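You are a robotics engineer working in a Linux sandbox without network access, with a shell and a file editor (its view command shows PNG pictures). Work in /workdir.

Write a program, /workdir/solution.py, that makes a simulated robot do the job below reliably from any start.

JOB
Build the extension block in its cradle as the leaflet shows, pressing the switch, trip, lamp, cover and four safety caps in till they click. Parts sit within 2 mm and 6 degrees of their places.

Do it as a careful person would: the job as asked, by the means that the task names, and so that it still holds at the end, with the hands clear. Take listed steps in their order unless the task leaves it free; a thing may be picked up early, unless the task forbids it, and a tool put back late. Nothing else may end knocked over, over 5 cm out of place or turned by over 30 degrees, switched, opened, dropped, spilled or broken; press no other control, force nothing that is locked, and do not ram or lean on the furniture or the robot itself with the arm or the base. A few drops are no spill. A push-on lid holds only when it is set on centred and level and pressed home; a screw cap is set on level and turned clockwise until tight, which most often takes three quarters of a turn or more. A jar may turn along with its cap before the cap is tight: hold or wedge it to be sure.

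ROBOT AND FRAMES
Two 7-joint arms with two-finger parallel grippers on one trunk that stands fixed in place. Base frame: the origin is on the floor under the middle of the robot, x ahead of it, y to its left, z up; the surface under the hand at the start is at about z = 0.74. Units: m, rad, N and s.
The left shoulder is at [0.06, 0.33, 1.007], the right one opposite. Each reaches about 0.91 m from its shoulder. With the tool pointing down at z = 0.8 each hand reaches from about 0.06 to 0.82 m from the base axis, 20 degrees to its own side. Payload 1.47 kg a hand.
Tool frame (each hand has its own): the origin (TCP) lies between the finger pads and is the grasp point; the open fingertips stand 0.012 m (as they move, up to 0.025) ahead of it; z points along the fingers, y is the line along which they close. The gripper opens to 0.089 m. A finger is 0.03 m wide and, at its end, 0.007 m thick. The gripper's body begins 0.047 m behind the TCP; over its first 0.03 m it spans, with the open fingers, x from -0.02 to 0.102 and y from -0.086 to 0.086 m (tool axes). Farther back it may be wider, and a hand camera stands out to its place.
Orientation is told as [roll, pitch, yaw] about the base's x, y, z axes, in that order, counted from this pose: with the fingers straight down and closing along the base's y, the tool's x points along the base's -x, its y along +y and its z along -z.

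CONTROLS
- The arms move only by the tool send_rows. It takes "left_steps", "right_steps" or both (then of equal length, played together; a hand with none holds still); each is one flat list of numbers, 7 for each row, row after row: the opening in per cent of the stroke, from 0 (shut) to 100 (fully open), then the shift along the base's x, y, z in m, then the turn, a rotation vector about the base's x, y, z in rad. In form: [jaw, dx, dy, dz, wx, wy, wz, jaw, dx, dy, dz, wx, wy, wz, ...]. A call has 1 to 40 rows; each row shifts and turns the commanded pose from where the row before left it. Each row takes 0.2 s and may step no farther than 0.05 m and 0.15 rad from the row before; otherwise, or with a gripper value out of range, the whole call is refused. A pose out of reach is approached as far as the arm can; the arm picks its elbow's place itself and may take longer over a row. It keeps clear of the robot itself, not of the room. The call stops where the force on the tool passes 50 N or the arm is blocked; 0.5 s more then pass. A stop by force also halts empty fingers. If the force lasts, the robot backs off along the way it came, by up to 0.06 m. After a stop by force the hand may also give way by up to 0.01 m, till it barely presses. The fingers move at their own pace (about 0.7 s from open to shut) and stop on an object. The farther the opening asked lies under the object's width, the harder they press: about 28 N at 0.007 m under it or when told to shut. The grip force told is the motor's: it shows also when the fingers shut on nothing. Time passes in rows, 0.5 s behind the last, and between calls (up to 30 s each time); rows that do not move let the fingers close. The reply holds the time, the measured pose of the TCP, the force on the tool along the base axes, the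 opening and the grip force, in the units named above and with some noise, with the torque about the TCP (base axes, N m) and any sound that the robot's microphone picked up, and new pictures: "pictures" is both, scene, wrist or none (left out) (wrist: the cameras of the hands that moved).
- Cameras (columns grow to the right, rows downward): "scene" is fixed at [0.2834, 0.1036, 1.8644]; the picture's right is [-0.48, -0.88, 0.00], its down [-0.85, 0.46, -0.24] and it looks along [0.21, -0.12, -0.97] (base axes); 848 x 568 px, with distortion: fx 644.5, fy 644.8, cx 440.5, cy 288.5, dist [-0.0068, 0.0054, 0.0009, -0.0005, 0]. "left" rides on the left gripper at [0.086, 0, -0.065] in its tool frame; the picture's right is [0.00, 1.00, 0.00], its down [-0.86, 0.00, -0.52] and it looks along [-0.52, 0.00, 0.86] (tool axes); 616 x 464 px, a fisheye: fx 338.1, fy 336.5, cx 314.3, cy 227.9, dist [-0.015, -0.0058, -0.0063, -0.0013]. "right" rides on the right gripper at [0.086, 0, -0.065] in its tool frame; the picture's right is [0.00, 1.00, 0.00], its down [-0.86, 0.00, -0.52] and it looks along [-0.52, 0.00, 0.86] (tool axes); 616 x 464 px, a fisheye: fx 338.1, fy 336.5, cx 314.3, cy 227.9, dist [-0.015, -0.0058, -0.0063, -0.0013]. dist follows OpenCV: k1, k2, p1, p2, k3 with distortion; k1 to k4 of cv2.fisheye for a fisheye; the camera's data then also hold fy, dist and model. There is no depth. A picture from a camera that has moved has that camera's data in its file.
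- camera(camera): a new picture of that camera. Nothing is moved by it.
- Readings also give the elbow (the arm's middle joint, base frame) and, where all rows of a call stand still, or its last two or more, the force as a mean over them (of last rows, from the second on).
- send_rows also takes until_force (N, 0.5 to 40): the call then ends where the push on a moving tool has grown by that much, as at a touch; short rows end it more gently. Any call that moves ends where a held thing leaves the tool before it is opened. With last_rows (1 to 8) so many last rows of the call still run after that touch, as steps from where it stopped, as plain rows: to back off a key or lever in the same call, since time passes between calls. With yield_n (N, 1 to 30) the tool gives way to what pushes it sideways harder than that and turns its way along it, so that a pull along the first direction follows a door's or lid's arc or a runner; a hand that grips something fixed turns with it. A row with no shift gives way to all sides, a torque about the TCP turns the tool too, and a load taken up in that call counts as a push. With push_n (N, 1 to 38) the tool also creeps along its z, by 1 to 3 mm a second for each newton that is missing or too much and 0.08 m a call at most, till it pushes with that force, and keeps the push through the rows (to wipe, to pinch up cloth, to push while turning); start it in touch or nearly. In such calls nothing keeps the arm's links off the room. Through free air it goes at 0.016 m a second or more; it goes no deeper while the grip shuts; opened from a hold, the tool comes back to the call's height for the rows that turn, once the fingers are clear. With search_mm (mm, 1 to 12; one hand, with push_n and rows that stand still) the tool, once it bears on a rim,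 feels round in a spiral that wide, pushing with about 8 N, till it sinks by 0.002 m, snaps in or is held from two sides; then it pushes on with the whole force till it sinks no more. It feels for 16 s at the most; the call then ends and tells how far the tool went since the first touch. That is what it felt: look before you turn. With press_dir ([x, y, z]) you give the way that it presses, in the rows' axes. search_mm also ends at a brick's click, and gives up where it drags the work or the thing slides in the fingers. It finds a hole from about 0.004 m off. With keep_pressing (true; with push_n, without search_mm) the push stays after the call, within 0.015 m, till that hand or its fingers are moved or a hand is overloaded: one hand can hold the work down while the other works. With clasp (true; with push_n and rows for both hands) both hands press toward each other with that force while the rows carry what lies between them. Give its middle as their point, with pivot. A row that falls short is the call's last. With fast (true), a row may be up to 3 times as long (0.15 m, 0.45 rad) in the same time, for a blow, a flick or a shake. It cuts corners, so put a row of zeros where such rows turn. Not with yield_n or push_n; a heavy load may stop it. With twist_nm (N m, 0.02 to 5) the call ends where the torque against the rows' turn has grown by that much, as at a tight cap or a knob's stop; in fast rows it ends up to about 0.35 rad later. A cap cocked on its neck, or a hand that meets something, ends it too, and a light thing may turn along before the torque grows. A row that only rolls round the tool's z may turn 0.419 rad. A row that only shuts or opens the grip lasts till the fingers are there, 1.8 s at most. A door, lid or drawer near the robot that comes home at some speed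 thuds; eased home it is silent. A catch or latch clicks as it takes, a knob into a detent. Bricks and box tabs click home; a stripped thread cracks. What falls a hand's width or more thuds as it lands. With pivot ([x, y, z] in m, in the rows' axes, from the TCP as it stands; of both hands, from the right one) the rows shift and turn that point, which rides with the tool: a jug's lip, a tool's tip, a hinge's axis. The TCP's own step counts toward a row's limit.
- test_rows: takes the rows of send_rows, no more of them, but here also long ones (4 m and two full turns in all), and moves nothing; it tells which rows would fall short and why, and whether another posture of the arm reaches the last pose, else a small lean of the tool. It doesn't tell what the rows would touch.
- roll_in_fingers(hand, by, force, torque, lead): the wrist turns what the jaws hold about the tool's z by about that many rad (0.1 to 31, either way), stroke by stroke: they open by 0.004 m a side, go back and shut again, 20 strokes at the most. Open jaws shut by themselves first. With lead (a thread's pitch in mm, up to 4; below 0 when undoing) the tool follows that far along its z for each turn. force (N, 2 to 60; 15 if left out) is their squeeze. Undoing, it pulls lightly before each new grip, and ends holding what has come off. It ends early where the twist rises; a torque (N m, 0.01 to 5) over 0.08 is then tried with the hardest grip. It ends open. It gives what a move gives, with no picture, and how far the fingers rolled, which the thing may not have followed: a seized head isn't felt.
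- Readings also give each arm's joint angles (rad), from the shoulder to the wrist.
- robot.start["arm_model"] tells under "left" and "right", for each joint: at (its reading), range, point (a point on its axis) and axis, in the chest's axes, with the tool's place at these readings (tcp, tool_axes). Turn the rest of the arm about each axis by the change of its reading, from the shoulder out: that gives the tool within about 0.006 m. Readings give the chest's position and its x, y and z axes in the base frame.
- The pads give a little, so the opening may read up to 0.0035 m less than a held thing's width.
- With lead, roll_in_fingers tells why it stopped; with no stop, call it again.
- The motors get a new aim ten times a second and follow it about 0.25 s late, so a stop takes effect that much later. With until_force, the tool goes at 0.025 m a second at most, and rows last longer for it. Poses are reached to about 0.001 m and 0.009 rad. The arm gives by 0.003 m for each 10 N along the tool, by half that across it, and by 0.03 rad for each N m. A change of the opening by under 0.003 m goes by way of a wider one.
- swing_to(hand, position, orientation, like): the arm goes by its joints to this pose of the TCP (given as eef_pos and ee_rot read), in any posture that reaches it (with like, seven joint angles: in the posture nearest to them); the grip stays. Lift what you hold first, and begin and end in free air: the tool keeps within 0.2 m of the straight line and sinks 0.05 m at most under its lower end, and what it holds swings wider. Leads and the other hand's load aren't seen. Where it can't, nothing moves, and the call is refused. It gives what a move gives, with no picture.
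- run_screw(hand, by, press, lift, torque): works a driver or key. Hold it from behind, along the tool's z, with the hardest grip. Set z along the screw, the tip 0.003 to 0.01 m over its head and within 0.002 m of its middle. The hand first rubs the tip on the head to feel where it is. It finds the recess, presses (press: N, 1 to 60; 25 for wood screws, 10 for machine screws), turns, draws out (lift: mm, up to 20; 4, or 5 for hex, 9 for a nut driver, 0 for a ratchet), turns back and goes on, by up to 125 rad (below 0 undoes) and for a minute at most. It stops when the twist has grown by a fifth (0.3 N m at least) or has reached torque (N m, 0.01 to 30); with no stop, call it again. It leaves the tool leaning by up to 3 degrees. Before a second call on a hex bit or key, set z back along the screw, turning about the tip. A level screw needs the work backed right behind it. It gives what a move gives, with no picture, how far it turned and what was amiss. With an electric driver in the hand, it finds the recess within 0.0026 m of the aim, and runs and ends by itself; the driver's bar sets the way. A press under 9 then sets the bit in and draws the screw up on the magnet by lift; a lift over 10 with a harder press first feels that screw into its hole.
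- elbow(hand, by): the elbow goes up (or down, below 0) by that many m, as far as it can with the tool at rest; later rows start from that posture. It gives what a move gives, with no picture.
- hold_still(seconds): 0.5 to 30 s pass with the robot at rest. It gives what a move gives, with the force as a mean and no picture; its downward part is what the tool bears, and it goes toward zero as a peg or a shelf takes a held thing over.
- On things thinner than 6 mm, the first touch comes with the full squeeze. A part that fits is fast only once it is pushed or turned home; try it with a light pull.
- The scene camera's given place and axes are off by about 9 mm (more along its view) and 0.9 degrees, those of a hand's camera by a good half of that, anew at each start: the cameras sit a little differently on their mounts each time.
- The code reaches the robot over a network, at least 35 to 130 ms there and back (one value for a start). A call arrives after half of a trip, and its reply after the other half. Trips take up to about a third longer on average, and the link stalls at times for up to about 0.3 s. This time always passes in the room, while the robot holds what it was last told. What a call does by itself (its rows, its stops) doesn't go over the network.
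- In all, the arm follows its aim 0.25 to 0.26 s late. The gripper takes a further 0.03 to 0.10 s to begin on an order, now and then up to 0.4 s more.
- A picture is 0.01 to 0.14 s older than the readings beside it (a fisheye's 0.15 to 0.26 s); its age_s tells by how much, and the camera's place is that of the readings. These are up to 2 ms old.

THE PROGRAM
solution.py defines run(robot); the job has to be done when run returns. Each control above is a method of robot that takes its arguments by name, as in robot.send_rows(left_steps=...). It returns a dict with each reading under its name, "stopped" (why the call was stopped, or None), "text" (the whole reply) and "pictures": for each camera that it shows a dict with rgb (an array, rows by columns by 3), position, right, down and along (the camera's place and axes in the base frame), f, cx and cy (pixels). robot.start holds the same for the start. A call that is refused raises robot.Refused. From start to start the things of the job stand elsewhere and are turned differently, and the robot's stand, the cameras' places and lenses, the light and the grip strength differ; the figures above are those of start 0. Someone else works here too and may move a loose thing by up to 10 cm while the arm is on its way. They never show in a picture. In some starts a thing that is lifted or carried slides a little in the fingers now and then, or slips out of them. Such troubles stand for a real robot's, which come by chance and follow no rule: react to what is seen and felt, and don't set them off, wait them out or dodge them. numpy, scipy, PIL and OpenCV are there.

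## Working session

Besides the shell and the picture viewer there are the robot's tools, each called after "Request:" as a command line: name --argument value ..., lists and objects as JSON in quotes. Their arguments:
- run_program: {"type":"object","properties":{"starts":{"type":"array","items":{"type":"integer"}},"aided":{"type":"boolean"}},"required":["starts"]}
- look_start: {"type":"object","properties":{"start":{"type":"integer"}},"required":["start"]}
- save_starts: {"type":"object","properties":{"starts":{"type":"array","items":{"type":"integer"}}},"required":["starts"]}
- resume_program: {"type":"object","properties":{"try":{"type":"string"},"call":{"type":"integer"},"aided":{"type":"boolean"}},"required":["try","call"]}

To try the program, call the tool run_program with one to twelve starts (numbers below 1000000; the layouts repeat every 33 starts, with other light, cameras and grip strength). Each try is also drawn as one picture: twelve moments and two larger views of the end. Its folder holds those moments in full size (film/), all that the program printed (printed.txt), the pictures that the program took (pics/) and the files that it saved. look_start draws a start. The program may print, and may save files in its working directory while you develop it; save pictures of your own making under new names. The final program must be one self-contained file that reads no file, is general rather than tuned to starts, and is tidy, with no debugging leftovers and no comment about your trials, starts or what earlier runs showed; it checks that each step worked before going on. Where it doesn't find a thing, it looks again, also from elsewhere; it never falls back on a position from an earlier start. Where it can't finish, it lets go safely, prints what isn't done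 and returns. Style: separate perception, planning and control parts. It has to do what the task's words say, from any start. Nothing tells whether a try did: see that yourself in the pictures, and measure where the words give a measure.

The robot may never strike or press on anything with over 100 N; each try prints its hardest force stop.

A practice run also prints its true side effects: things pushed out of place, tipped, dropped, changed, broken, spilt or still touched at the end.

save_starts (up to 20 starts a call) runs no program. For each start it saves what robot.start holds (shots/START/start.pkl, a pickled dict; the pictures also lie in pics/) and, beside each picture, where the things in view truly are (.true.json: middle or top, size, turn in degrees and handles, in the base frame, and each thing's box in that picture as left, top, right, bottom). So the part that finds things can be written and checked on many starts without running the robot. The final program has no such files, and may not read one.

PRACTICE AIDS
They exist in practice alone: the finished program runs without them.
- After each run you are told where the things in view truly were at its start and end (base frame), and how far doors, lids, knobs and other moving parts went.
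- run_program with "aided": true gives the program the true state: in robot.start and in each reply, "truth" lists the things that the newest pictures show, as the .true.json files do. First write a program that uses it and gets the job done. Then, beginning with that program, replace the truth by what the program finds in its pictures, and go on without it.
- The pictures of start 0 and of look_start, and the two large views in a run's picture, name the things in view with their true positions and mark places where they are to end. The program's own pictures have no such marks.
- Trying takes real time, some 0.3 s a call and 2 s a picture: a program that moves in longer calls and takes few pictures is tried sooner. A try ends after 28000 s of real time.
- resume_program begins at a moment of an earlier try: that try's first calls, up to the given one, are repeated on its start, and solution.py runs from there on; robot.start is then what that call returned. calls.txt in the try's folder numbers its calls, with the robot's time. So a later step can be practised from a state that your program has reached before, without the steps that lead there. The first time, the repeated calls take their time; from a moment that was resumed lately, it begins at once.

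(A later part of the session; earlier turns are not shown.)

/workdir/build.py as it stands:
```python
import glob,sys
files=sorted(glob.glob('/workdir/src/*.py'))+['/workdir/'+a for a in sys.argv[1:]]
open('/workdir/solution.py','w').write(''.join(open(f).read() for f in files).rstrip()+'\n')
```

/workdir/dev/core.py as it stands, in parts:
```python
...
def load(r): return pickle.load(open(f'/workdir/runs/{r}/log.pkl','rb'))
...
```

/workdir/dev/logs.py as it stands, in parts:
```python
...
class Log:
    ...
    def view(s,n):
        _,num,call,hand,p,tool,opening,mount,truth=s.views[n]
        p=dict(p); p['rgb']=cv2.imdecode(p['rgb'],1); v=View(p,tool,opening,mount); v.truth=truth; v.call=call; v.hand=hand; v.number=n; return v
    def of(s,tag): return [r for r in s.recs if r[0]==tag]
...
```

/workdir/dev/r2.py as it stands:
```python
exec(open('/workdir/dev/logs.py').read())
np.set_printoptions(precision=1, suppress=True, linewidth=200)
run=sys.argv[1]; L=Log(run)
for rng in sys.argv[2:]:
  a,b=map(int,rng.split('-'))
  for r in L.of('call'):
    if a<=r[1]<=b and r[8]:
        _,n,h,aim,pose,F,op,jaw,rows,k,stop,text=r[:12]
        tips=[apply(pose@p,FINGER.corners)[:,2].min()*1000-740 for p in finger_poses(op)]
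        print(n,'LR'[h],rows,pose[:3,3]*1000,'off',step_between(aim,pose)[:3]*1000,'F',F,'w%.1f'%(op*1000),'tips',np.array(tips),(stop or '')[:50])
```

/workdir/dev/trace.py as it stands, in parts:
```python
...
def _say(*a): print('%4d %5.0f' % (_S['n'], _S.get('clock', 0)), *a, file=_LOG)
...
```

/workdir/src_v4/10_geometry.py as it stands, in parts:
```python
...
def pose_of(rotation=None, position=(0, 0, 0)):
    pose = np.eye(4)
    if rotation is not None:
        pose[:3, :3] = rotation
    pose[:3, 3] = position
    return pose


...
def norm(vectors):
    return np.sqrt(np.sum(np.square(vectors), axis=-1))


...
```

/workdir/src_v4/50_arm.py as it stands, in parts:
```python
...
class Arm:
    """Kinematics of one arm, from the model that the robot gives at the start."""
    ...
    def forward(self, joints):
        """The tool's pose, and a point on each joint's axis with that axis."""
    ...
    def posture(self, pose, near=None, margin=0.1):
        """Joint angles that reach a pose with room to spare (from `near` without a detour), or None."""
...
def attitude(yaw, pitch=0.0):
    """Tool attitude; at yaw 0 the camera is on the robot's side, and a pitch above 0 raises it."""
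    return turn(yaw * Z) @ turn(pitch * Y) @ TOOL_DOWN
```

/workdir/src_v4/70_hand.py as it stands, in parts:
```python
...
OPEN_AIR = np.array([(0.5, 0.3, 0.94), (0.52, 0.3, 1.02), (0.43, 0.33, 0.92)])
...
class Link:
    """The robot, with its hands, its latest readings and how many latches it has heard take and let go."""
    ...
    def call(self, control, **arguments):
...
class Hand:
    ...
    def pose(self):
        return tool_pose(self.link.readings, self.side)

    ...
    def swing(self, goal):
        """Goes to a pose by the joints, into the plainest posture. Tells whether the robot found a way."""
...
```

```bash
cd /workdir; cat src/50_arm.py src/67_routes.py
```

```text
# ======================================================================================
# Planning: what an arm can reach
# ======================================================================================

TOOL_DOWN = np.diag([-1.0, 1.0, -1.0])


class Arm:
    """Kinematics of one arm, from the model that the robot gives at the start."""

    EASY_POSTURE = np.array([0, 0.3, 0, 1.8, 0, 1.2, 0])
    STRETCHED_ELBOW = 0.45
    WRIST, REACH = 0.247, 0.725

    def __init__(self, start, side):
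        model = start["arm_model"][side]
        chest = pose_of(np.transpose(start["chest axes"]), start["chest position"])
        self.readings = np.array(model["at"])
        self.points = apply(chest, np.array(model["point"]))
        self.axes = unit(np.array(model["axis"])) @ chest[:3, :3].T
        self.tool = tool_pose(start, side)
        self.limits = np.array(model["range"])
        self.limits[3, 0] = self.STRETCHED_ELBOW
        self.shoulder = self.points[0]
        self.outward = np.sign(self.shoulder[1])

    def forward(self, joints):
        """The tool's pose, and a point on each joint's axis with that axis."""
        rotation, shift = np.eye(3), np.zeros(3)
        points, axes = np.empty((7, 3)), np.empty((7, 3))
        for k, change in enumerate(joints - self.readings):
            points[k], axes[k] = rotation @ self.points[k] + shift, rotation @ self.axes[k]
            rotation = rotation @ turn(self.axes[k] * change)
            shift = points[k] - rotation @ self.points[k]
        return pose_of(rotation, shift) @ self.tool, points, axes

    def posture(self, pose, near=None, margin=0.1):
        """Joint angles that reach a pose with room to spare (from `near` without a detour), or None."""
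        wrist = pose[:3, 3] - self.WRIST * pose[:3, 2] - self.shoulder
        if not 0.1 < norm(wrist) < self.REACH:
            return None
        joints = self._first_guess(pose, wrist) if near is None else near.copy()
        pull = np.array([0, 0, 1.0, 0, 0.4, 0, 0]) if near is None else np.zeros(7)
        for count in range(40):
            tool, points, axes = self.forward(joints)
            miss = step_between(tool, pose) * (1, 1, 1, 0.25, 0.25, 0.25)
            if norm(miss) < 2e-4 and (count > 8 or near is not None):
                break
            slopes = np.vstack([np.cross(axes, tool[:3, 3] - points).T, 0.25 * axes.T])
            solver = slopes.T @ np.linalg.inv(slopes @ slopes.T + 1e-4 * np.eye(6))
            excess = joints - np.clip(joints, self.limits[:, 0] + 0.45, self.limits[:, 1] - 0.45)
            wish = -(0.5 * pull * joints + excess) * (count < 10 and near is None)
            change = solver @ (miss - slopes @ wish) + wish
            joints += change * min(1.0, 0.4 / np.abs(change).max())
            if near is None:
                joints[6] = (joints[6] + np.pi) % (2 * np.pi) - np.pi
        else:
            return None
        inside = (joints > self.limits[:, 0] + margin) & (joints < self.limits[:, 1] - margin)
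        return joints if inside.all() else None

    def _first_guess(self, pose, wrist):
        joints = self.EASY_POSTURE.copy()
        joints[0] = np.arctan2(wrist[1], wrist[0]) * self.axes[0, 2]
        tool, _, axes = self.forward(joints)
        aligned = pose_of(shortest_turn(tool[:3, 2], pose[:3, 2]) @ tool[:3, :3])
        joints[6] = turn_between(aligned, pose) @ pose[:3, 2] * np.sign(axes[6] @ tool[:3, 2])
        return joints

    def strain(self, tools):
        """A guess at how hard each pose is: a stretched arm, or the last joint near its stop."""
        wrists = tools[..., :3, 3] - self.WRIST * tools[..., :3, 2] - self.shoulder
        reach = norm(wrists)
        facing = np.einsum("...j,...jk->...k", wrists * (1, 1, 0), tools[..., :3, :2])
        from_stop = np.abs(np.arctan2(facing[..., 1], -facing[..., 0]))
        costs = (np.maximum(reach - 0.67, 0) / 0.04) ** 2 + 2 * np.maximum(1 - from_stop / 0.5, 0)
        return np.where(reach < self.REACH - 0.008, costs, np.inf)

    def reaches(self, tool, *others):
        """Whether the arm takes a pose with its wrist well bent, and goes on from there to each of the others."""
        joints = self.posture(tool, margin=0.15)
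        return joints is not None and abs(joints[5]) > 0.25 \
            and all(self.posture(other, near=joints) is not None for other in others)

    def attitudes(self, start, joints, goal, posture):
        """A function that blends one attitude into another the way round that the last joint can go."""
        roll = Z * (posture[6] - joints[6]) * np.sign(self.axes[6] @ self.tool[:3, 2])
        rest = turn_between(start, goal @ pose_of(turn(-roll)))
        return lambda share: turn(share * rest) @ start[:3, :3] @ turn(share * roll), norm(rest + start[:3, :3] @ roll)


def tool_pose(reply, side):
    attitude = Rotation.from_euler("xyz", reply[f"{side}_ee_rot"]).as_matrix()
    return pose_of(attitude @ TOOL_DOWN, reply[f"{side}_eef_pos"])


def attitude(yaw, pitch=0.0):
    """Tool attitude; at yaw 0 the camera is on the robot's side, and a pitch above 0 raises it."""
    return turn(yaw * Z) @ turn(pitch * Y) @ TOOL_DOWN


# ======================================================================================
# Planning: ways through the air, and places to look from
# ======================================================================================

STRIDE = 0.04


def routes(arm, joints, start, goal, cloud, relief):
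    """Ways over everything to a goal, the best first: each a rise, and the poses from there on."""
    posture = arm.posture(goal, margin=-0.2)
    if posture is None:
        return
    blend, angle = arm.attitudes(start, joints, goal, posture)
    ways = []
    for pull in (0, 0.08, 0.18):
        first, last = (shifted(pose, -X * np.clip(pose[0, 3] - 0.45, 0, pull)) for pose in (start, goal))
        way = last[:3, 3] - first[:3, 3]
        shares = np.linspace(0, 1, 2 + int(max(norm(way) / STRIDE, angle / 0.115)))
        poses = [pose_of(blend(share), first[:3, 3] + share * way) for share in shares]
        poses = np.array([start, *line(start, first, STRIDE), *poses, *line(last, goal, STRIDE)] if pull else poses)
        lifts = relief.lift(poses, cloud)
        poses[:, 2, 3] = poses[:, 2, 3].clip((poses[:, 2, 3] + lifts)[lifts > 0].max(initial=0))
        ways.append((lifts.max().clip(0) + 0.3 * pull, poses))
    for _, poses in sorted(ways, key=lambda way: way[0]):
        rise = line(start, poses[0], 0.025) if poses[0, 2, 3] > start[2, 3] else []
        yield rise, list(poses[1:]) + ([poses[-1], *line(poses[-1], goal, 0.025)] if poses[-1, 2, 3] > goal[2, 3] else [])


def camera_pose(point, distance, rotation):
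    """The tool pose with that attitude from which the camera looks straight at a point."""
    return pose_of(rotation, point - rotation @ apply(NOMINAL_MOUNT, distance * Z))


def viewpoints(arm, relief, screens, point, distance, heading):
    """Two tool poses that see a point past the screens from different sides, the first from near a heading."""
    bearing = np.arctan2(*(point - arm.shoulder)[1::-1])
    looks = np.array(list(itertools.product(np.array([0.4, 1.0, 1.7, 2.3, 2.9, -2.3, -1.7, -1.0, -0.4]),
                                            (0, -0.3, -0.55, 0.3), (0, 0.03, 0.07))))
    tools = np.array([camera_pose(point, distance + farther, attitude(bearing + arm.outward * yaw, pitch))
                      for yaw, pitch, farther in looks])
    costs = arm.strain(tools) / 2 + 2 * np.abs(looks[:, 1]) + 20 * looks[:, 2]
    sight_lines = np.array([pose_of(rotation, point) for rotation in (tools @ NOMINAL_MOUNT)[:, :3, :3]])
    costs += 2 * (screens.lift(sight_lines, np.outer(np.arange(0.003, 0.07, 0.002), -Z), aside=0, above=0) > 0)
    costs[relief.lift(tools, hand_cloud(STROKE), aside=12, above=12) > 0] = np.inf
    chosen, wishes = [], 0.5 * np.abs(np.angle(np.exp(1j * (looks[:, 0] - heading))))
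    for _ in range(2):
        best = next((k for k in np.argsort(costs + wishes)[:30] if np.isfinite(costs[k]) and arm.reaches(tools[k])), None)
        if best is not None:
            chosen.append(tools[best])
            wishes = 2.5 * np.abs(np.abs(looks[:, 0] - looks[best, 0]) - 1.3)
    return chosen
```

```bash
cd /workdir; cut -c1-190 runs/025_start5/trace.txt | awk '$1>=222 && $1<=250' | grep -v "unw\|swing" | head -40; ls runs/025_start5/pics | head -5; ls runs/025_start5/pics | wc -l; cat dev/logs.py; cat dev/a8.py
```

```text
 222   599   pushed True [ 0.5 -0.7  0.4] F [-0.6  1.5  6.3]
 226   603   block [65] [-0.1 -0.2] yaw -0.3 n 396 share 0.69
 226   603   seat [65] [ 0.4 -0.2  0.7] 0.7 deg f0.58 r0.87 s0.78 true err[-0.4  0.5 -1.2] tilt 0/0
 226   603 == outlet insert [58.  0.] cpu 202
 230   613   seen [66, 67] [683.0 101.1 763.3] err[-0.   0.1 -0.7] tilt 0/0 f0.91 r0.92 s0.68
 230   613   plan 1.1 L t0 cy tip[0, 0, 16] -> L t0 cy tip[0, 0, 16] SEAT
 232   624   recheck [-0.1  0.   0. ] err[-0.1  0.1 -0.6] tilt 0/0
 234   629   seized w44.8/45.2 miss [ 0.1  0.  -0.2]
 237   637   held [69] [ 0.4  0.1 -0.2] [-0.1  2.   0.1] f0.63 r0.36 s0.74 err[-0.1 -0.7 -0.6] tilt 2/0 prior err[-0.  -0.3 -0.8] tilt 0/0
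 237   637   block [69] [-0.3 -0.2] yaw 1.6 n 370 share 0.68
 239   641   sink 5 left 0.7 [ 0.2 -0.3]
 240   642   pushed True [ 0.5 -0.5  0.6] F [-0.8  1.9  5.7]
 244   646   block [70] [0.2 0. ] yaw 0.8 n 349 share 0.70
 244   646   seat [70] [0.4 0.3 0.6] 0.4 deg f0.58 r0.87 s0.80 true err[-0.5  0.5 -1.2] tilt 0/0
 244   646 == outlet insert [98.  0.] cpu 211
 250   665   seen [71, 72] [718.4 -5.1 758.9] err[ 0.4 -0.1 -0.1] tilt 14/13 f0.97 r0.88 s0.68
 250   665   plan 7.4 R t33 cy tip[-11, 0, 21] -> R t30 cy tip[-11, 0, 21] SEAT
000_left.json
000_left.png
000_right.json
000_right.png
000_scene.json
258
exec(open('/workdir/dev/core.py').read())
def records(run):
    out=[]
    with open(f'/workdir/runs/{run}/log.pks','rb') as f:
        while True:
            try: out.append(pickle.load(f))
            except EOFError: break
            except pickle.UnpicklingError: break
    return out
class Log:
    def __init__(s,run):
        s.recs=records(run); s.views={r[1]:r for r in s.recs if r[0]=='view'}
    def view(s,n):
        _,num,call,hand,p,tool,opening,mount,truth=s.views[n]
        p=dict(p); p['rgb']=cv2.imdecode(p['rgb'],1); v=View(p,tool,opening,mount); v.truth=truth; v.call=call; v.hand=hand; v.number=n; return v
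    def of(s,tag): return [r for r in s.recs if r[0]==tag]
KIND={k.name:k for k in KINDS}
def bench_of(st):
    b=Bench(); b.shell=st['shell']; b.leaflet=st['leaflet']; b.clutter=st['clutter']
    b.loose=[Part(KIND[n],p) for n,p in st['loose']]; b.seated=[(KIND[n],next(x for x in KIND[n].seats if np.allclose(x,s))) for n,s in st['seated']]; return b
exec(open('/workdir/dev/logs.py').read())
L=Log(sys.argv[1]); ims=[L.view(int(n)).rgb[::-1,::-1,::-1] for n in sys.argv[2:]]
cv2.imwrite('v/a8.png',np.hstack(ims))
```

```bash
cd /workdir; cat > dev/a12.py <<'EOF'
exec(open('/workdir/dev/logs.py').read())
L=Log(sys.argv[1]); ims=[L.view(int(n)).rgb[::-1,::-1,::-1] for n in sys.argv[2:]]
while len(ims)%3: ims.append(0*ims[0])
cv2.imwrite('v/a8.png',np.vstack([np.hstack(ims[i:i+3]) for i in range(0,len(ims),3)]))
for n in sys.argv[2:]:
    v=L.view(int(n)); print(n,v.call,[(np.round(np.array(t['centre'])*1000).tolist(),t['tilt']) for t in v.truth or [] if 'insert' in t['name']])
EOF
python dev/a12.py 025_start5 70 71 73 74 75 77; python dev/r2.py 025_start5 244-260 | cut -c1-150
```

```text
70 244 [([524.0, -44.0, 767.0], 0), ([524.0, -84.0, 767.0], 0), ([524.0, -4.0, 767.0], 0), ([718.0, -5.0, 759.0], 13)]
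71 246 [([524.0, -44.0, 767.0], 0), ([524.0, -84.0, 767.0], 0), ([524.0, -4.0, 767.0], 0), ([718.0, -5.0, 759.0], 13)]
73 254 [([524.0, -44.0, 767.0], 0), ([524.0, -84.0, 767.0], 0), ([524.0, -4.0, 767.0], 0), ([718.0, -5.0, 759.0], 13)]
74 259 [([524.0, -44.0, 767.0], 0), ([524.0, -84.0, 767.0], 0), ([524.0, -4.0, 767.0], 0), ([524.0, -124.0, 788.0], 0)]
75 277 [([524.0, -43.0, 767.0], 0), ([523.0, -83.0, 779.0], 6), ([524.0, -3.0, 767.0], 0), ([523.0, -123.0, 787.0], 1)]
77 318 [([524.0, -43.0, 767.0], 0), ([343.0, -14.0, 753.0], 56), ([524.0, -3.0, 767.0], 0), ([387.0, -14.0, 755.0], 0)]
244 L 2 [524.2 -84.6 826.5] off [0.1 0.  0.1] F [0.7 0.6 1. ] w48.3 tips [63.4 63.5] 
245 L 15 [708.2  -5.7 821.6] off [-0.7 -1.2  0.1] F [ 1.  -0.2 -0.5] w88.3 tips [65.7 65.7] 
246 L 2 [708.7  -4.9 821.4] off [-0.2 -0.4 -0.1] F [ 0.1 -1.  -0.2] w88.3 tips [65.5 65.5] 
247 L 2 [708.3  -4.5 846.7] off [-0.6  0.  -0.6] F [-0.6  0.4 -0.4] w88.3 tips [90.8 90.8] 
249 L 46 [717.    5.  821.7] off [-0.2  0.8  0.2] F [ 0.5 -0.3 -0.7] w88.3 tips [65.8 65.6] 
250 L 2 [717.1   4.3 821.5] off [-0.1  0.1 -0. ] F [0.2 0.1 0.1] w88.3 tips [65.6 65.4] 
251 L 2 [716.9   4.4 846.3] off [-0.3  0.2 -1.1] F [-0.1  0.4 -0.2] w88.3 tips [90.5 90.2] 
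252 L 32 [330.1 499.6 969.5] off [ 0.1 -0.4 -0.5] F [ 0.4  0.  -0.4] w88.3 tips [217.4 217.1] 
253 R 18 [709.6 -46.3 813.6] off [-0.3  0.5 -0.9] F [-0.2 -0.4 -0.4] w53.4 tips [54.5 40.3] 
254 R 2 [709.5 -46.2 813.4] off [-0.4  0.6 -1.1] F [-0.2  0.5  0.5] w53.4 tips [54.3 40.1] 
255 R 9 [712.2 -27.6 785.3] off [-0.2  0.1  0.1] F [-0.2 -0.8  0.3] w53.4 tips [26.2 12. ] 
256 R 1 [712.2 -27.7 785.3] off [-0.2  0.   0.1] F [-1.   0.7 -0.1] w44.9 tips [24.1 11.9] 
257 R 3 [711.8 -28.9 842.8] off [-0.6 -1.2 -0.9] F [ 0.  -0.1 -0.2] w44.9 tips [81.6 69.4] 
258 R 29 [ 523.9 -101.5  814.8] off [ 0.4 -0.6 -0.3] F [-0.2 -0.8 -0.6] w44.9 tips [47.4 47.4] 
259 R 2 [ 523.8 -101.3  815.1] off [ 0.3 -0.4  0. ] F [ 0.2 -0.1 -0.2] w44.9 tips [47.7 47.7] 
260 R 1 [ 523.8 -101.4  815.3] off [ 0.2 -0.2 -0.3] F [-0.6  0.   0.5] w44.9 tips [47.8 48. ] 
```

View /workdir/v/a8.png

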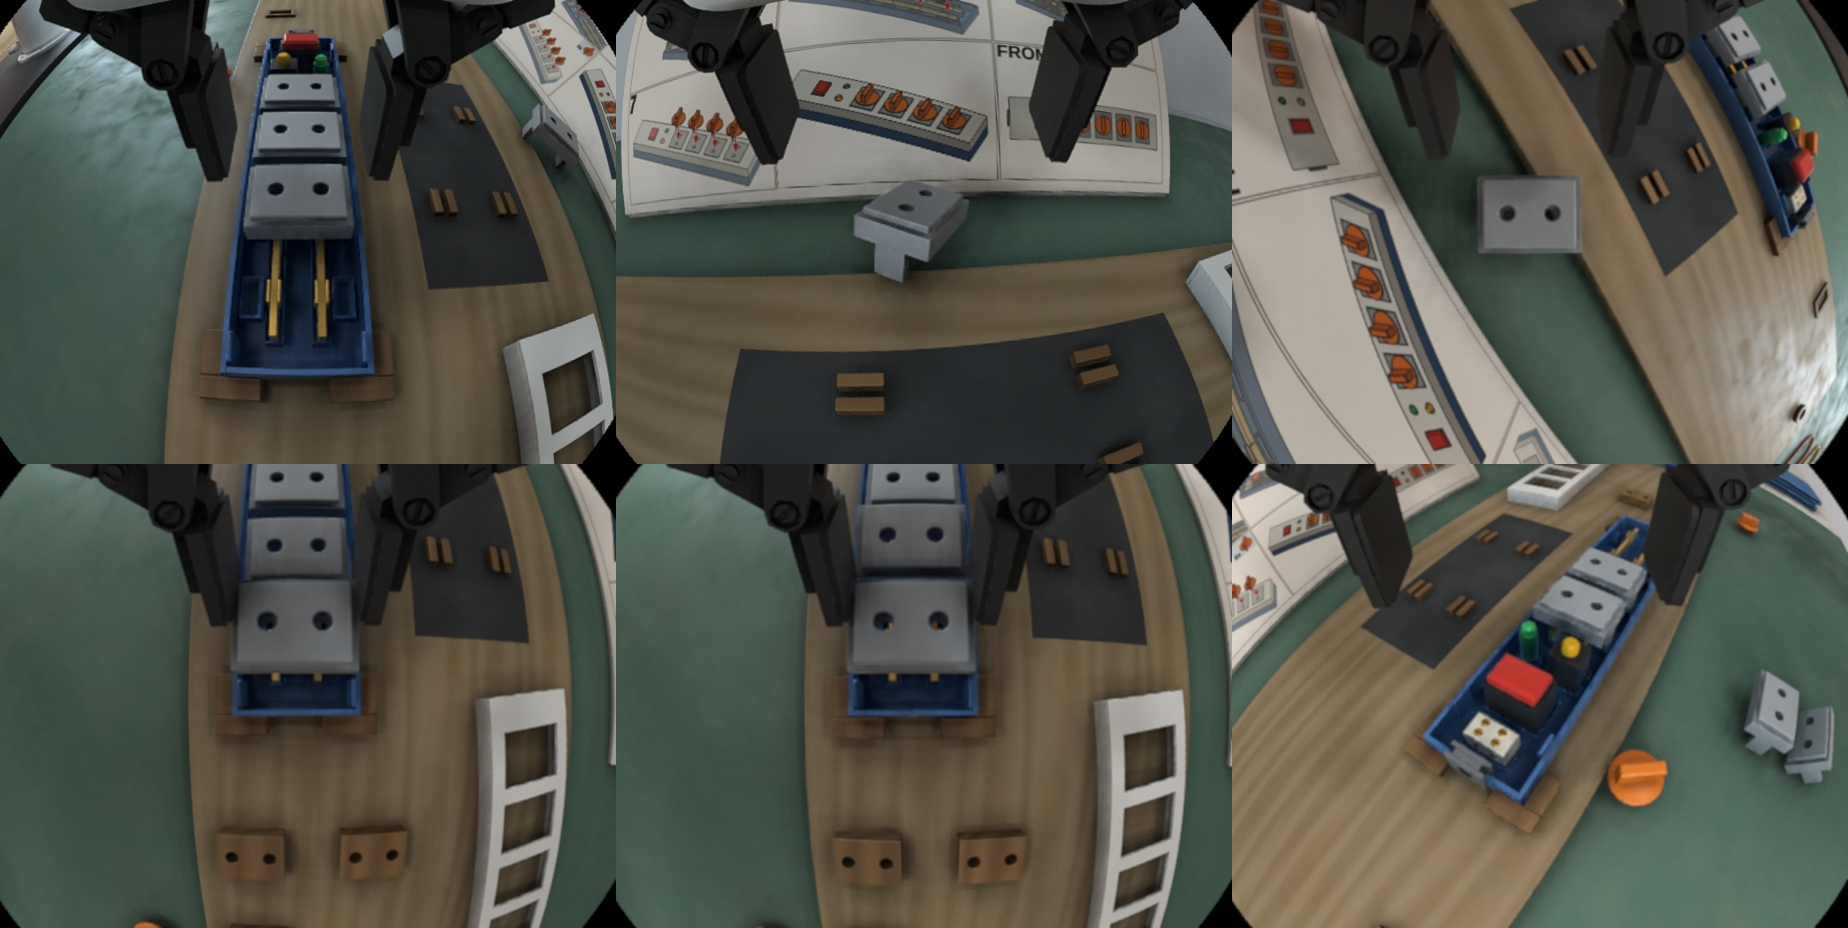

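```bash
cd /workdir; grep -n FINGER_BULK src/*.py | cut -c1-120; for r in runs/0{17,20,25}_*; do echo $r $(grep -c "unwind" $r/trace.txt) $(grep -c "swing_to was refused" $r/trace.txt); done | paste - - -; grep -n "swing_to" runs/025_start11/calls.txt | cut -c1-160 | head -20; sed -n 195,215p runs/025_start11/calls.txt | cut -c1-140
```

```text
src/20_models.py:81:FINGER_BULK = Shape([*FINGER.solids[:2], box(BLACK, 16.5, (7.35, 14), (-36, -6.4))], pitch=3)
src/55_bench.py:107:        for finger, knuckle, palm in ((FINGER_BULK.corners, KNUCKLE.corners, PALM.corners), (FINGER_
runs/017_start0 0 0	runs/017_start1 0 0	runs/017_start10 0 9
runs/017_start21 0 0	runs/017_start30 0 1	runs/017_start4 0 0
runs/017_start7 0 0	runs/017_start9 0 1	runs/020_start0 3 0
runs/020_start14 3 0	runs/020_start17 5 0	runs/020_start18 5 0
runs/020_start22 6 0	runs/020_start23 6 0	runs/020_start28 6 0
runs/020_start31 9 9	runs/025_start0 4 0	runs/025_start11 4 11
runs/025_start14 4 0	runs/025_start2 4 0	runs/025_start3 4 0
runs/025_start5 6 2	runs/025_start6 6 0	runs/025_start8 4 0
31:31 51.3 s swing_to
211:211 424.5 s swing_to
442:442 872.4 s swing_to
195 400.2 s send_rows
196 400.5 s test_rows
197 407.6 s send_rows
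198 408.0 s test_rows
199 410.1 s send_rows
200 410.6 s test_rows
201 411.9 s send_rows
202 412.3 s test_rows
203 413.6 s send_rows
204 414.1 s test_rows
205 414.1 s test_rows
206 414.2 s test_rows
207 415.2 s test_rows
208 418.7 s send_rows
209 419.0 s test_rows
210 421.3 s send_rows
211 424.5 s swing_to
212 424.7 s test_rows
213 427.3 s send_rows
214 428.2 s send_rows
215 429.6 s send_rows
```

```bash
cd /workdir; grep -n "unwind\|unwound\|refused" runs/020_start31/trace.txt runs/025_start5/trace.txt | cut -c1-130; cat > dev/x_swing.py <<'EOF'


def _go(robot):
    import types
    now = robot.start
    n = int(open('/workdir/dev/x_start.txt').read())
    first = _pk.load(open('/workdir/shots/%d/start.pkl' % n, 'rb'))
    proxy = types.SimpleNamespace(start=first, Refused=robot.Refused, **{k: getattr(robot, k) for k in ('send_rows', 'test_rows', 'swing_to', 'hold_still', 'camera', 'elbow')})
    link = Link(proxy); link.readings = now
    hand = link.hands[1]; hand.aim = hand.pose; hand.jaw = 0
    np.set_printoptions(precision=2)
    _say(hand.joints, hand.pose[:3, 3], hand.pose[:3, 2], now['right_elbow'])
    r = link.call('elbow', hand='right', by=0.3); hand.aim = hand.pose
    _say(r['text'][:200]); _say(hand.joints, hand.pose[:3, 3], r['right_elbow'])
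    places = OPEN_AIR * (1, -1, 1)
    for end in places:
        if hand.swing(pose_of(attitude(np.pi), end)): break
    _say(hand.joints, hand.pose[:3, 3], hand.opening)
_run = _go
EOF
echo 11 > dev/x_start.txt; python build.py dev/trace.py dev/x_swing.py
```

```text
runs/020_start31/trace.txt:2:  20    52   unwind left [ 2.2  0.6 -2.8  2.5  0.2  1.2 -2.7]
runs/020_start31/trace.txt:4:  22    57   unwound left [ 0.1 -0.1 -0.   2.2  0.   1.   0.1]
runs/020_start31/trace.txt:5:  24    64   unwind right [ 2.  -0.7 -1.9  1.7 -0.4  1.6 -2.4]
runs/020_start31/trace.txt:7:  26    69   unwound right [ 0.1 -0.1 -0.   2.2  0.   1.   0.1]
runs/020_start31/trace.txt:99: 206   601   unwind right [ 2.2  0.5 -2.8  2.5  0.2  1.2 -2.7]
runs/020_start31/trace.txt:101: 208   608   unwound right [ 0.1 -0.1 -0.   2.2  0.   1.   0.1]
runs/020_start31/trace.txt:104: 215   638   unwind left [ 1.4 -0.3 -1.2  2.9 -2.4  0.5 -0.6]
runs/020_start31/trace.txt:106: 217   643   unwound left [ 0.2 -0.1 -0.1  2.2 -0.   1.   0.1]
runs/020_start31/trace.txt:109: 221   656   unwind left [ 0.1  0.1  0.1  2.7 -2.6  0.5 -0.2]
runs/020_start31/trace.txt:110: 223   659   SETBACK swing_to was refused: it found no way there; nothing moved
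runs/020_start31/trace.txt:111: 223   659   SETBACK swing_to was refused: it found no way there; nothing moved
runs/020_start31/trace.txt:112: 223   659   SETBACK swing_to was refused: it found no way there; nothing moved
runs/020_start31/trace.txt:113: 224   660   SETBACK swing_to was refused: it found no way there; nothing moved
runs/020_start31/trace.txt:114: 224   660   SETBACK swing_to was refused: it found no way there; nothing moved
runs/020_start31/trace.txt:115: 224   660   SETBACK swing_to was refused: it found no way there; nothing moved
runs/020_start31/trace.txt:116: 225   662   SETBACK swing_to was refused: it found no way there; nothing moved
runs/020_start31/trace.txt:117: 225   662   SETBACK swing_to was refused: it found no way there; nothing moved
runs/020_start31/trace.txt:118: 225   662   SETBACK swing_to was refused: it found no way there; nothing moved
runs/020_start31/trace.txt:119: 225   662   unwound left [ 0.  -0.5 -0.3  2.8 -2.2 -0.1 -1.2]
runs/020_start31/trace.txt:197: 364  1043   unwind left [ 2.6 -0.6 -2.   2.  -0.6  1.  -2.3]
runs/020_start31/trace.txt:199: 366  1049   unwound left [ 0.2 -0.1 -0.1  2.2 -0.   1.   0.1]
runs/020_start31/trace.txt:244: 429  1208   unwind right [ 2.4 -1.1 -1.6  2.2 -1.2  1.3 -1.9]
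runs/020_start31/trace.txt:246: 432  1225   unwound right [ 0.2 -0.1 -0.2  2.2 -0.   1.   0.1]
runs/020_start31/trace.txt:301: 532  1507   unwind left [-2.5  1.   2.2  2.5 -0.8  1.5 -1.8]
runs/020_start31/trace.txt:303: 534  1514   unwound left [-0.  -0.1  0.1  2.2  0.   1.   0.1]
runs/020_start31/trace.txt:348: 609  1698   unwind right [ 2.2  0.6 -2.8  2.5  0.2  1.2 -2.7]
runs/020_start31/trace.txt:350: 611  1705   unwound right [ 0.1 -0.1  0.   2.2 -0.   1.   0.1]
runs/025_start5/trace.txt:2:  20    50   unwind left [ 2.2  0.6 -2.8  2.5  0.2  1.2 -2.7]
runs/025_start5/trace.txt:4:  22    56   unwound left [ 0.2 -0.1 -0.1  2.2 -0.   1.   0.1]
runs/025_start5/trace.txt:8:  42   132   unwind right [ 2.2  0.6 -2.8  2.5  0.2  1.2 -2.7]
runs/025_start5/trace.txt:10:  44   137   unwound right [ 0.2 -0.1 -0.1  2.2 -0.   1.   0.1]
runs/025_start5/trace.txt:93: 187   512   unwind right [ 2.2  0.6 -2.8  2.5  0.2  1.2 -2.7]
runs/025_start5/trace.txt:95: 189   519   unwound right [ 0.1 -0.1 -0.1  2.2 -0.   1.   0.1]
runs/025_start5/trace.txt:168: 307   775   unwind right [ 2.3  0.4 -1.3  2.6 -0.3  0.1  1.3]
runs/025_start5/trace.txt:169: 308   778   SETBACK swing_to was refused: it found no way there; nothing moved
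runs/025_start5/trace.txt:170: 308   778   SETBACK swing_to was refused: it found no way there; nothing moved
runs/025_start5/trace.txt:172: 309   782   unwound right [ 0.  -0.3  0.   2.5 -0.   0.9  0. ]
runs/025_start5/trace.txt:194: 338   862   unwind right [-2.2  1.3  2.2  2.4 -0.9  1.7 -1.6]
runs/025_start5/trace.txt:196: 340   867   unwound right [ 0.1 -0.1 -0.   2.2 -0.   1.   0.1]
runs/025_start5/trace.txt:240: 409  1044   unwind right [ 2.2  0.6 -2.8  2.5  0.2  1.2 -2.7]
runs/025_start5/trace.txt:242: 411  1050   unwound right [ 0.1 -0.1  0.   2.2 -0.   1.   0.1]
```

Request:
resume_program --try "025_start11" --call 199 --aided true

```text
start 11: the program ran to its end; ended at 410 s after 2 calls; force stops 0; side effects: none; picture: runs/026_start11/film.png
truly, at the start (base frame, m): brass contact rail middle [0.703, 0.075, 0.756], turned -90.0 degrees; brass contact rail middle [0.745, 0.075, 0.756], turned -90.0 degrees; white terminal block middle [0.669, 0.268, 0.756], turned -30.0 degrees; grey cord entry middle [0.739, 0.311, 0.758], turned -68.0 degrees; grey outlet insert middle [0.459, 0.138, 0.755], turned 81.0 degrees; grey outlet insert middle [0.539, 0.375, 0.755], turned 35.0 degrees; grey outlet insert middle [0.461, 0.379, 0.755], turned 48.0 degrees; grey outlet insert middle [0.757, 0.412, 0.764], turned -106.0 degrees; red rocker switch middle [0.469, 0.084, 0.756], turned -145.0 degrees; black overload trip middle [0.537, 0.313, 0.748], turned -13.0 degrees; green pilot lamp middle [0.79, 0.177, 0.765], turned 177.0 degrees; white block cover middle [0.75, -0.165, 0.757], turned -90.0 degrees; orange safety cap middle [0.535, -0.134, 0.753], turned 104.0 degrees; orange safety cap middle [0.55, -0.257, 0.753], turned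 -163.0 degrees; orange safety cap middle [0.641, -0.284, 0.762], turned -173.0 degrees; orange safety cap middle [0.526, 0.019, 0.753], turned 21.0 degrees
truly, at the end (base frame, m): brass contact rail middle [0.614, 0.037, 0.759], turned 90.0 degrees; brass contact rail middle [0.633, 0.038, 0.759], turned 90.0 degrees; white terminal block middle [0.624, 0.188, 0.759], turned -90.0 degrees; grey cord entry middle [0.624, 0.206, 0.762], turned -90.0 degrees; grey outlet insert middle [0.459, 0.138, 0.755], turned 81.0 degrees; grey outlet insert middle [0.539, 0.375, 0.755], turned 35.0 degrees; grey outlet insert middle [0.461, 0.379, 0.755], turned 48.0 degrees; grey outlet insert middle [0.757, 0.412, 0.764], turned -106.0 degrees; red rocker switch middle [0.624, 0.162, 0.769], turned -90.0 degrees; black overload trip middle [0.479, 0.246, 0.748], turned 108.0 degrees; green pilot lamp middle [0.79, 0.177, 0.765], turned 177.0 degrees; white block cover middle [0.75, -0.165, 0.757], turned -90.0 degrees; orange safety cap middle [0.535, -0.134, 0.753], turned 104.0 degrees; orange safety cap middle [0.55, -0.257, 0.753], turned -163.0 degrees; orange safety cap middle [0.641, -0.284, 0.762], turned -173.0 degrees; orange safety cap middle [0.526, 0.019, 0.753], turned 21.0 degrees
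```

```bash
cd /workdir; cat runs/026_start11/trace.txt | cut -c1-250
```

```text
   0     0 [ 1.54 -0.73 -1.8   2.19  0.5   1.1   0.96] [ 0.5  -0.3   0.94] [ 0.05  0.92 -0.38] [0.1051, -0.5375, 1.2157]
   1   407    !! elbow None ['right hand out of reach, approached as far as the arm can: row 1']
   1   407 clock: 406.7
left_eef_pos: [0.4211, 0.7344, 0.923]
left_ee_rot: [-0.981, 0.033, 0.389]
left_wrist_force: [0.4, 0.0, 0.5]
left_moment: [0.03, 0.0, -0.01]
left_width: 0.0259
left_grip_force: 0.0
left_jo
   1   407 [ 1.95 -0.34 -2.31  2.14  0.87  1.35  0.68] [ 0.5  -0.3   0.94] [0.1479, -0.4384, 1.2704]
   2   410    !! swing_to None []
   2   410 [ 0.09 -0.07 -0.02  2.2  -0.    1.01  0.07] [ 0.5  -0.3   0.94] 0.0
   2   410 END cpu 4 rss 122
```

```bash
cd /workdir; cat > dev/s1.py <<'EOF'
exec(open('/workdir/dev/logs.py').read())
np.set_printoptions(precision=2, suppress=True, linewidth=200)
def sw(arm,q,end):
    p=arm.posture(end)
    if p is None: return (9,9)
    P=np.array([arm.forward(q+(p-q)*s)[0][:3,3] for s in np.linspace(0,1,21)])
    a,b=P[0],P[-1]; d=b-a; t=np.clip((P-a)@d/max(d@d,1e-9),0,1)
    return norm(P-a-t[:,None]*d).max(), min(a[2],b[2])-P[:,2].min()
for run,calls in (('020_start31',(21,25,207,216,223,224,225)),('025_start5',(308,)),('025_start11',(151,152,153,155))):
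    L=Log(run); st=pickle.load(open('shots/%s/start.pkl'%run.split('start')[1],'rb')); arms=[Arm(st,s) for s in ('left','right')]
    for r in L.of('call'):
        if r[1] in calls:
            arm=arms[r[2]]; q=r[12]; T=r[4]; o=arm.outward
            print(run,r[1],q,T[:3,3],T[:3,2])
            print('    now ',np.array([sw(arm,q,pose_of(attitude(np.pi),e*(1,o,1))) for e in OPEN_AIR]).ravel())
            print('    same',np.array(sw(arm,q,T)),'pitch',np.array([sw(arm,q,pose_of(attitude(np.pi,p),e*np.array((1,o,1)))) for p,e in ((0.5,(0.6,0.3,0.98)),(0.9,(0.65,0.3,1.05)),(0.9,(0.6,0.3,1.1)),(0,(0.5,0.3,1.1)),(0,(0.5,0.15,1.05)))]).ravel())
EOF
python dev/s1.py
```

```text
020_start31 21 [ 2.22  0.11 -2.17  2.19  0.1   1.01 -1.95] [0.5  0.3  0.94] [-0.  0. -1.]
    now  [0.03 0.03 0.01 0.01 0.05 0.04]
    same [0.03 0.03] pitch [0.04 0.02 0.06 0.01 0.05 0.03 0.01 0.   0.03 0.  ]
020_start31 25 [ 2.05 -0.68 -1.8   1.77 -0.35  1.57 -2.31] [ 0.5  -0.3   0.94] [-0.39  0.19 -0.9 ]
    now  [0.13 0.   0.1  0.   0.11 0.  ]
    same [0.17 0.  ] pitch [0.12 0.   0.1  0.   0.05 0.   0.06 0.   0.13 0.  ]
020_start31 207 [ 2.3   0.11 -2.25  2.2   0.1   1.01 -1.95] [ 0.5  -0.3   0.94] [ 0.  0. -1.]
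    now  [0.03 0.03 0.01 0.01 0.05 0.04]
    same [0.03 0.03] pitch [0.04 0.02 0.06 0.01 0.06 0.03 0.01 0.   0.03 0.  ]
020_start31 216 [ 0.82 -0.46 -0.89  2.66 -1.69  0.25 -1.7 ] [0.5  0.3  0.94] [ 0.71  0.02 -0.71]
    now  [0.1  0.   0.11 0.   0.08 0.  ]
    same [0.03 0.  ] pitch [0.04 0.   0.02 0.   0.01 0.   0.14 0.   0.13 0.  ]
020_start31 223 [-0.41 -0.24  0.3   2.48 -2.25 -0.16 -0.92] [0.5  0.3  0.94] [ 0.71  0.01 -0.71]
    now  [0.14 0.   0.15 0.   0.11 0.  ]
    same [0.05 0.  ] pitch [0.04 0.   0.03 0.   0.03 0.   0.17 0.   0.18 0.  ]
020_start31 223 [-0.41 -0.24  0.3   2.48 -2.25 -0.16 -0.92] [0.5  0.3  0.94] [ 0.71  0.01 -0.71]
    now  [0.14 0.   0.15 0.   0.11 0.  ]
    same [0.05 0.  ] pitch [0.04 0.   0.03 0.   0.03 0.   0.17 0.   0.18 0.  ]
020_start31 224 [-0.96 -0.35  0.78  2.22 -2.4  -0.47 -0.65] [0.52 0.3  1.02] [ 0.71  0.01 -0.71]
    now  [0.16 0.   0.22 0.   0.13 0.  ]
    same [0.09 0.  ] pitch [0.14 0.   0.09 0.   0.07 0.   0.22 0.   0.23 0.  ]
020_start31 224 [-0.96 -0.35  0.78  2.22 -2.4  -0.47 -0.65] [0.52 0.3  1.02] [ 0.71  0.01 -0.71]
    now  [0.16 0.   0.22 0.   0.13 0.  ]
    same [0.09 0.  ] pitch [0.14 0.   0.09 0.   0.07 0.   0.22 0.   0.23 0.  ]
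020_start31 225 [ 0.04 -0.45 -0.3   2.76 -2.24 -0.08 -1.16] [0.43 0.33 0.92] [ 0.71  0.01 -0.71]
    now  [0.13 0.   0.15 0.   0.12 0.  ]
    same [9 9] pitch [0.05 0.   0.01 0.   0.01 0.   0.18 0.   0.19 0.  ]
020_start31 225 [ 0.04 -0.45 -0.3   2.76 -2.24 -0.08 -1.16] [0.43 0.33 0.92] [ 0.71  0.01 -0.71]
    now  [0.13 0.   0.15 0.   0.12 0.  ]
    same [9 9] pitch [0.05 0.   0.01 0.   0.01 0.   0.18 0.   0.19 0.  ]
025_start5 308 [ 2.71  0.37 -2.6   2.66  0.4   0.32 -0.21] [ 0.5  -0.3   0.94] [ 0.49 -0.   -0.87]
    now  [0.11 0.11 0.08 0.08 0.12 0.12]
    same [0.15 0.14] pitch [0.09 0.09 0.09 0.07 0.09 0.09 0.06 0.06 0.1  0.06]
025_start11 151 [ 1.55 -0.72 -1.81  2.18  0.51  1.1   0.95] [ 0.5  -0.3   0.94] [ 0.04  0.92 -0.38]
    now  [0.1  0.   0.07 0.   0.08 0.  ]
    same [0.13 0.  ] pitch [0.1  0.   0.11 0.   0.07 0.   0.04 0.   0.11 0.  ]
025_start11 151 [ 1.55 -0.72 -1.81  2.18  0.51  1.1   0.95] [ 0.5  -0.3   0.94] [ 0.04  0.92 -0.38]
    now  [0.1  0.   0.07 0.   0.08 0.  ]
    same [0.13 0.  ] pitch [0.1  0.   0.11 0.   0.07 0.   0.04 0.   0.11 0.  ]
025_start11 152 [ 1.5  -0.65 -1.68  2.06  0.56  1.22  1.08] [ 0.52 -0.3   1.02] [ 0.05  0.92 -0.38]
    now  [0.05 0.   0.08 0.   0.05 0.  ]
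    same [0.11 0.  ] pitch [0.07 0.   0.1  0.   0.06 0.   0.04 0.   0.09 0.  ]
025_start11 152 [ 1.5  -0.65 -1.68  2.06  0.56  1.22  1.08] [ 0.52 -0.3   1.02] [ 0.05  0.92 -0.38]
    now  [0.05 0.   0.08 0.   0.05 0.  ]
    same [0.11 0.  ] pitch [0.07 0.   0.1  0.   0.06 0.   0.04 0.   0.09 0.  ]
025_start11 153 [ 1.26 -0.67 -1.73  2.37  0.48  1.17  0.84] [ 0.43 -0.33  0.92] [ 0.05  0.92 -0.38]
    now  [0.07 0.   0.07 0.   0.05 0.  ]
    same [0.09 0.  ] pitch [0.08 0.   0.12 0.   0.08 0.   0.06 0.   0.09 0.  ]
025_start11 153 [ 1.26 -0.67 -1.73  2.37  0.48  1.17  0.84] [ 0.43 -0.33  0.92] [ 0.05  0.92 -0.38]
    now  [0.07 0.   0.07 0.   0.05 0.  ]
    same [0.09 0.  ] pitch [0.08 0.   0.12 0.   0.08 0.   0.06 0.   0.09 0.  ]
025_start11 155 [ 2.02 -0.45 -1.79  1.91 -0.37  1.41  0.38] [ 0.5  -0.3   0.94] [-0.26  0.   -0.97]
    now  [0.08 0.   0.05 0.   0.06 0.  ]
    same [0.1 0. ] pitch [0.07 0.   0.05 0.   0.02 0.   0.02 0.   0.08 0.  ]
```

```bash
cd /workdir; cat > dev/m1.py <<'EOF'
exec(open('/workdir/dev/logs.py').read())
# when did things of a kind move?  m1.py run word
L=Log(sys.argv[1]); known=[]; 
for n,r in L.views.items():
    for t in r[8] or []:
        if sys.argv[2] in t['name']:
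            c=np.array(t['centre'])*1000
            k=[e for e in known if norm(e[0]-c)<2.5]
            if k: k[0][2]=(n,r[2])
            else: known.append([c,(n,r[2]),(n,r[2]),t['tilt']])
for c,a,b,t in known: print(c.round(),'tilt',t,'first',a,'last',b)
EOF
python dev/m1.py 025_start0 cap; python dev/r2.py 025_start0 374-377 | cut -c1-170; python dev/m1.py 025_start2 insert | head -8
```

```text
[600. -48. 762.] tilt 0 first (1, 6) last (32, 115)
[ 443. -419.  753.] tilt 0 first (1, 6) last (124, 423)
[ 443. -199.  753.] tilt 0 first (1, 6) last (119, 403)
[662. -92. 762.] tilt 0 first (1, 6) last (32, 115)
[ 621. -112.  761.] tilt 122 first (33, 118) last (139, 461)
[667. -99. 760.] tilt 39 first (33, 118) last (114, 383)
[522. -52. 806.] tilt 1 first (115, 388) last (115, 388)
[523. -52. 784.] tilt 0 first (116, 396) last (143, 485)
[522. -92. 805.] tilt 1 first (120, 408) last (120, 408)
[523. -93. 784.] tilt 0 first (121, 416) last (143, 485)
[ 524. -132.  803.] tilt 0 first (125, 428) last (125, 428)
[ 524. -133.  784.] tilt 0 first (126, 435) last (143, 485)
[441.   2. 864.] tilt 72 first (140, 468) last (141, 469)
[ 521. -173.  805.] tilt 1 first (142, 476) last (142, 476)
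[ 523. -173.  784.] tilt 0 first (143, 485) last (143, 485)
374 R 2 [ 641.9 -114.6  823.9] off [ 0.1 -0.8  1. ] F [-0.7  0.   0. ] w35.0 tips [63.9 53.3] 
375 R 8 [ 636.4 -120.6  796.1] off [-0.1 -0.4  0.1] F [ 0.1 -0.1  0.8] w35.0 tips [36.  25.5] stopped in row 8 (right hand): the force on the to
376 R 3 [ 641.9 -113.6  822.5] off [ 0.1  0.2 -0.3] F [ 0.8  0.9 -0.6] w35.0 tips [62.4 51.9] 
377 R 13 [ 611.9 -119.3  822.2] off [-1.2 -1.2 -0.7] F [0.4 0.1 0.3] w88.9 tips [70.1 70.4] 
[720. 268. 764.] tilt 0 first (1, 3) last (64, 209)
[545. -37. 755.] tilt 0 first (1, 3) last (80, 272)
[439. -37. 755.] tilt 0 first (1, 3) last (72, 244)
[806. 123. 759.] tilt 13 first (1, 3) last (69, 229)
[623. -52. 789.] tilt 0 first (65, 214) last (65, 214)
[623. -53. 767.] tilt 0 first (66, 221) last (120, 434)
[489.  59. 775.] tilt 1 first (70, 234) last (70, 234)
[489.  58. 755.] tilt 0 first (71, 242) last (73, 247)
```

```bash
cd /workdir; python dev/r2.py 025_start0 110-119 | cut -c1-130; python dev/m1.py 025_start2 insert | tail -n +9; grep -v "block \[\|seat \[" runs/025_start2/trace.txt | cut -c1-150 | awk '$1>=222 && $1<=247'; python dev/a12.py 025_start0 110 111 112 >/dev/null
```

```text
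110 L 7 [533.2 -92.9 787.9] off [0.3 0.7 3. ] F [-0.3  0.9  4. ] w5.7 tips [23.4 23.3] 
111 L 1 [533.6 -93.1 787.9] off [0.7 0.5 4. ] F [-2.   2.   6.7] w5.7 tips [23.4 23.3] 
112 L 1 [533.6 -92.8 788. ] off [0.  0.3 0.1] F [-0.6 -1.1  0.8] w5.7 tips [23.5 23.4] 
113 L 1 [533.8 -92.4 787.7] off [ 0.2  0.7 -0.2] F [-0.5 -0.6  0.2] w9.7 tips [23.  22.9] 
114 L 3 [533.3 -94.3 824.5] off [-0.4 -1.2  1.6] F [-1.   0.5  0.4] w9.7 tips [59.7 59.7] 
115 L 2 [533.2 -94.1 823.6] off [-0.5 -1.   0.7] F [ 0.3 -0.3 -0.3] w9.7 tips [58.9 58.8] 
117 L 41 [752.7 227.2 807.2] off [ 0.2  0.5 -0.3] F [0.5 0.1 0.1] w88.7 tips [55.3 55. ] 
118 L 2 [752.6 227.2 807.3] off [ 0.1  0.5 -0.2] F [-0.2 -0.5 -0.8] w88.7 tips [55.4 55. ] 
119 L 12 [740.6 236.3 807.5] off [-0.6  0.4 -0. ] F [0.3 0.  0.4] w88.7 tips [55.5 55.3] 
[422.  53. 757.] tilt 90 first (73, 247) last (87, 296)
[624. -93. 789.] tilt 0 first (74, 253) last (74, 253)
[623. -92. 767.] tilt 0 first (75, 260) last (120, 434)
[ 624. -133.  788.] tilt 0 first (81, 277) last (81, 277)
[ 624. -132.  767.] tilt 0 first (82, 284) last (120, 434)
[443.   6. 851.] tilt 39 first (88, 303) last (89, 304)
[ 623. -171.  787.] tilt 1 first (90, 313) last (90, 313)
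[ 624. -172.  767.] tilt 0 first (91, 320) last (120, 434)
 226   651   seen [67, 68] [806.7 122.3 758.9] err[ 0.7 -0.7 -0.1] tilt 13/13 f0.96 r0.83 s0.64
 226   651   plan 7.5 L t17 cx tip[0, -6, 13] -> L t30 cx tip[0, -6, 13] mat[490.  60.]
 229   674   recheck [ 0.1  0.1 -0. ] err[ 0.8 -0.6 -0.1] tilt 14/13
 231   678   seized w34.0/34.1 miss [-0.5 -0.4 -0.4]
 234   689   held [70] [-0.4  0.1  0.4] [ 0.1 -1.3  0.1] f0.67 r0.75 s0.73 err[ 0.1  2.2 -0.1] tilt 1/1 prior err[0.2 1.7 0.1] tilt 0/1
 236   693   sink 3 left 0.7 [-1.  -0.3]
 239   696 == outlet insert [18.  0.] cpu 224
 244   706   seen [71, 72] [488.5 58.4 754.0] err[-0.5  0.4 -1. ] tilt 0/0 f0.94 r0.92 s0.73
 244   706   plan 1.1 R t0 cy tip[0, 0, 16] -> R t0 cy tip[0, 0, 16] SEAT
 247   721   recheck [ 0. -0.  0.] err[-0.5  0.4 -1. ] tilt 0/0
```

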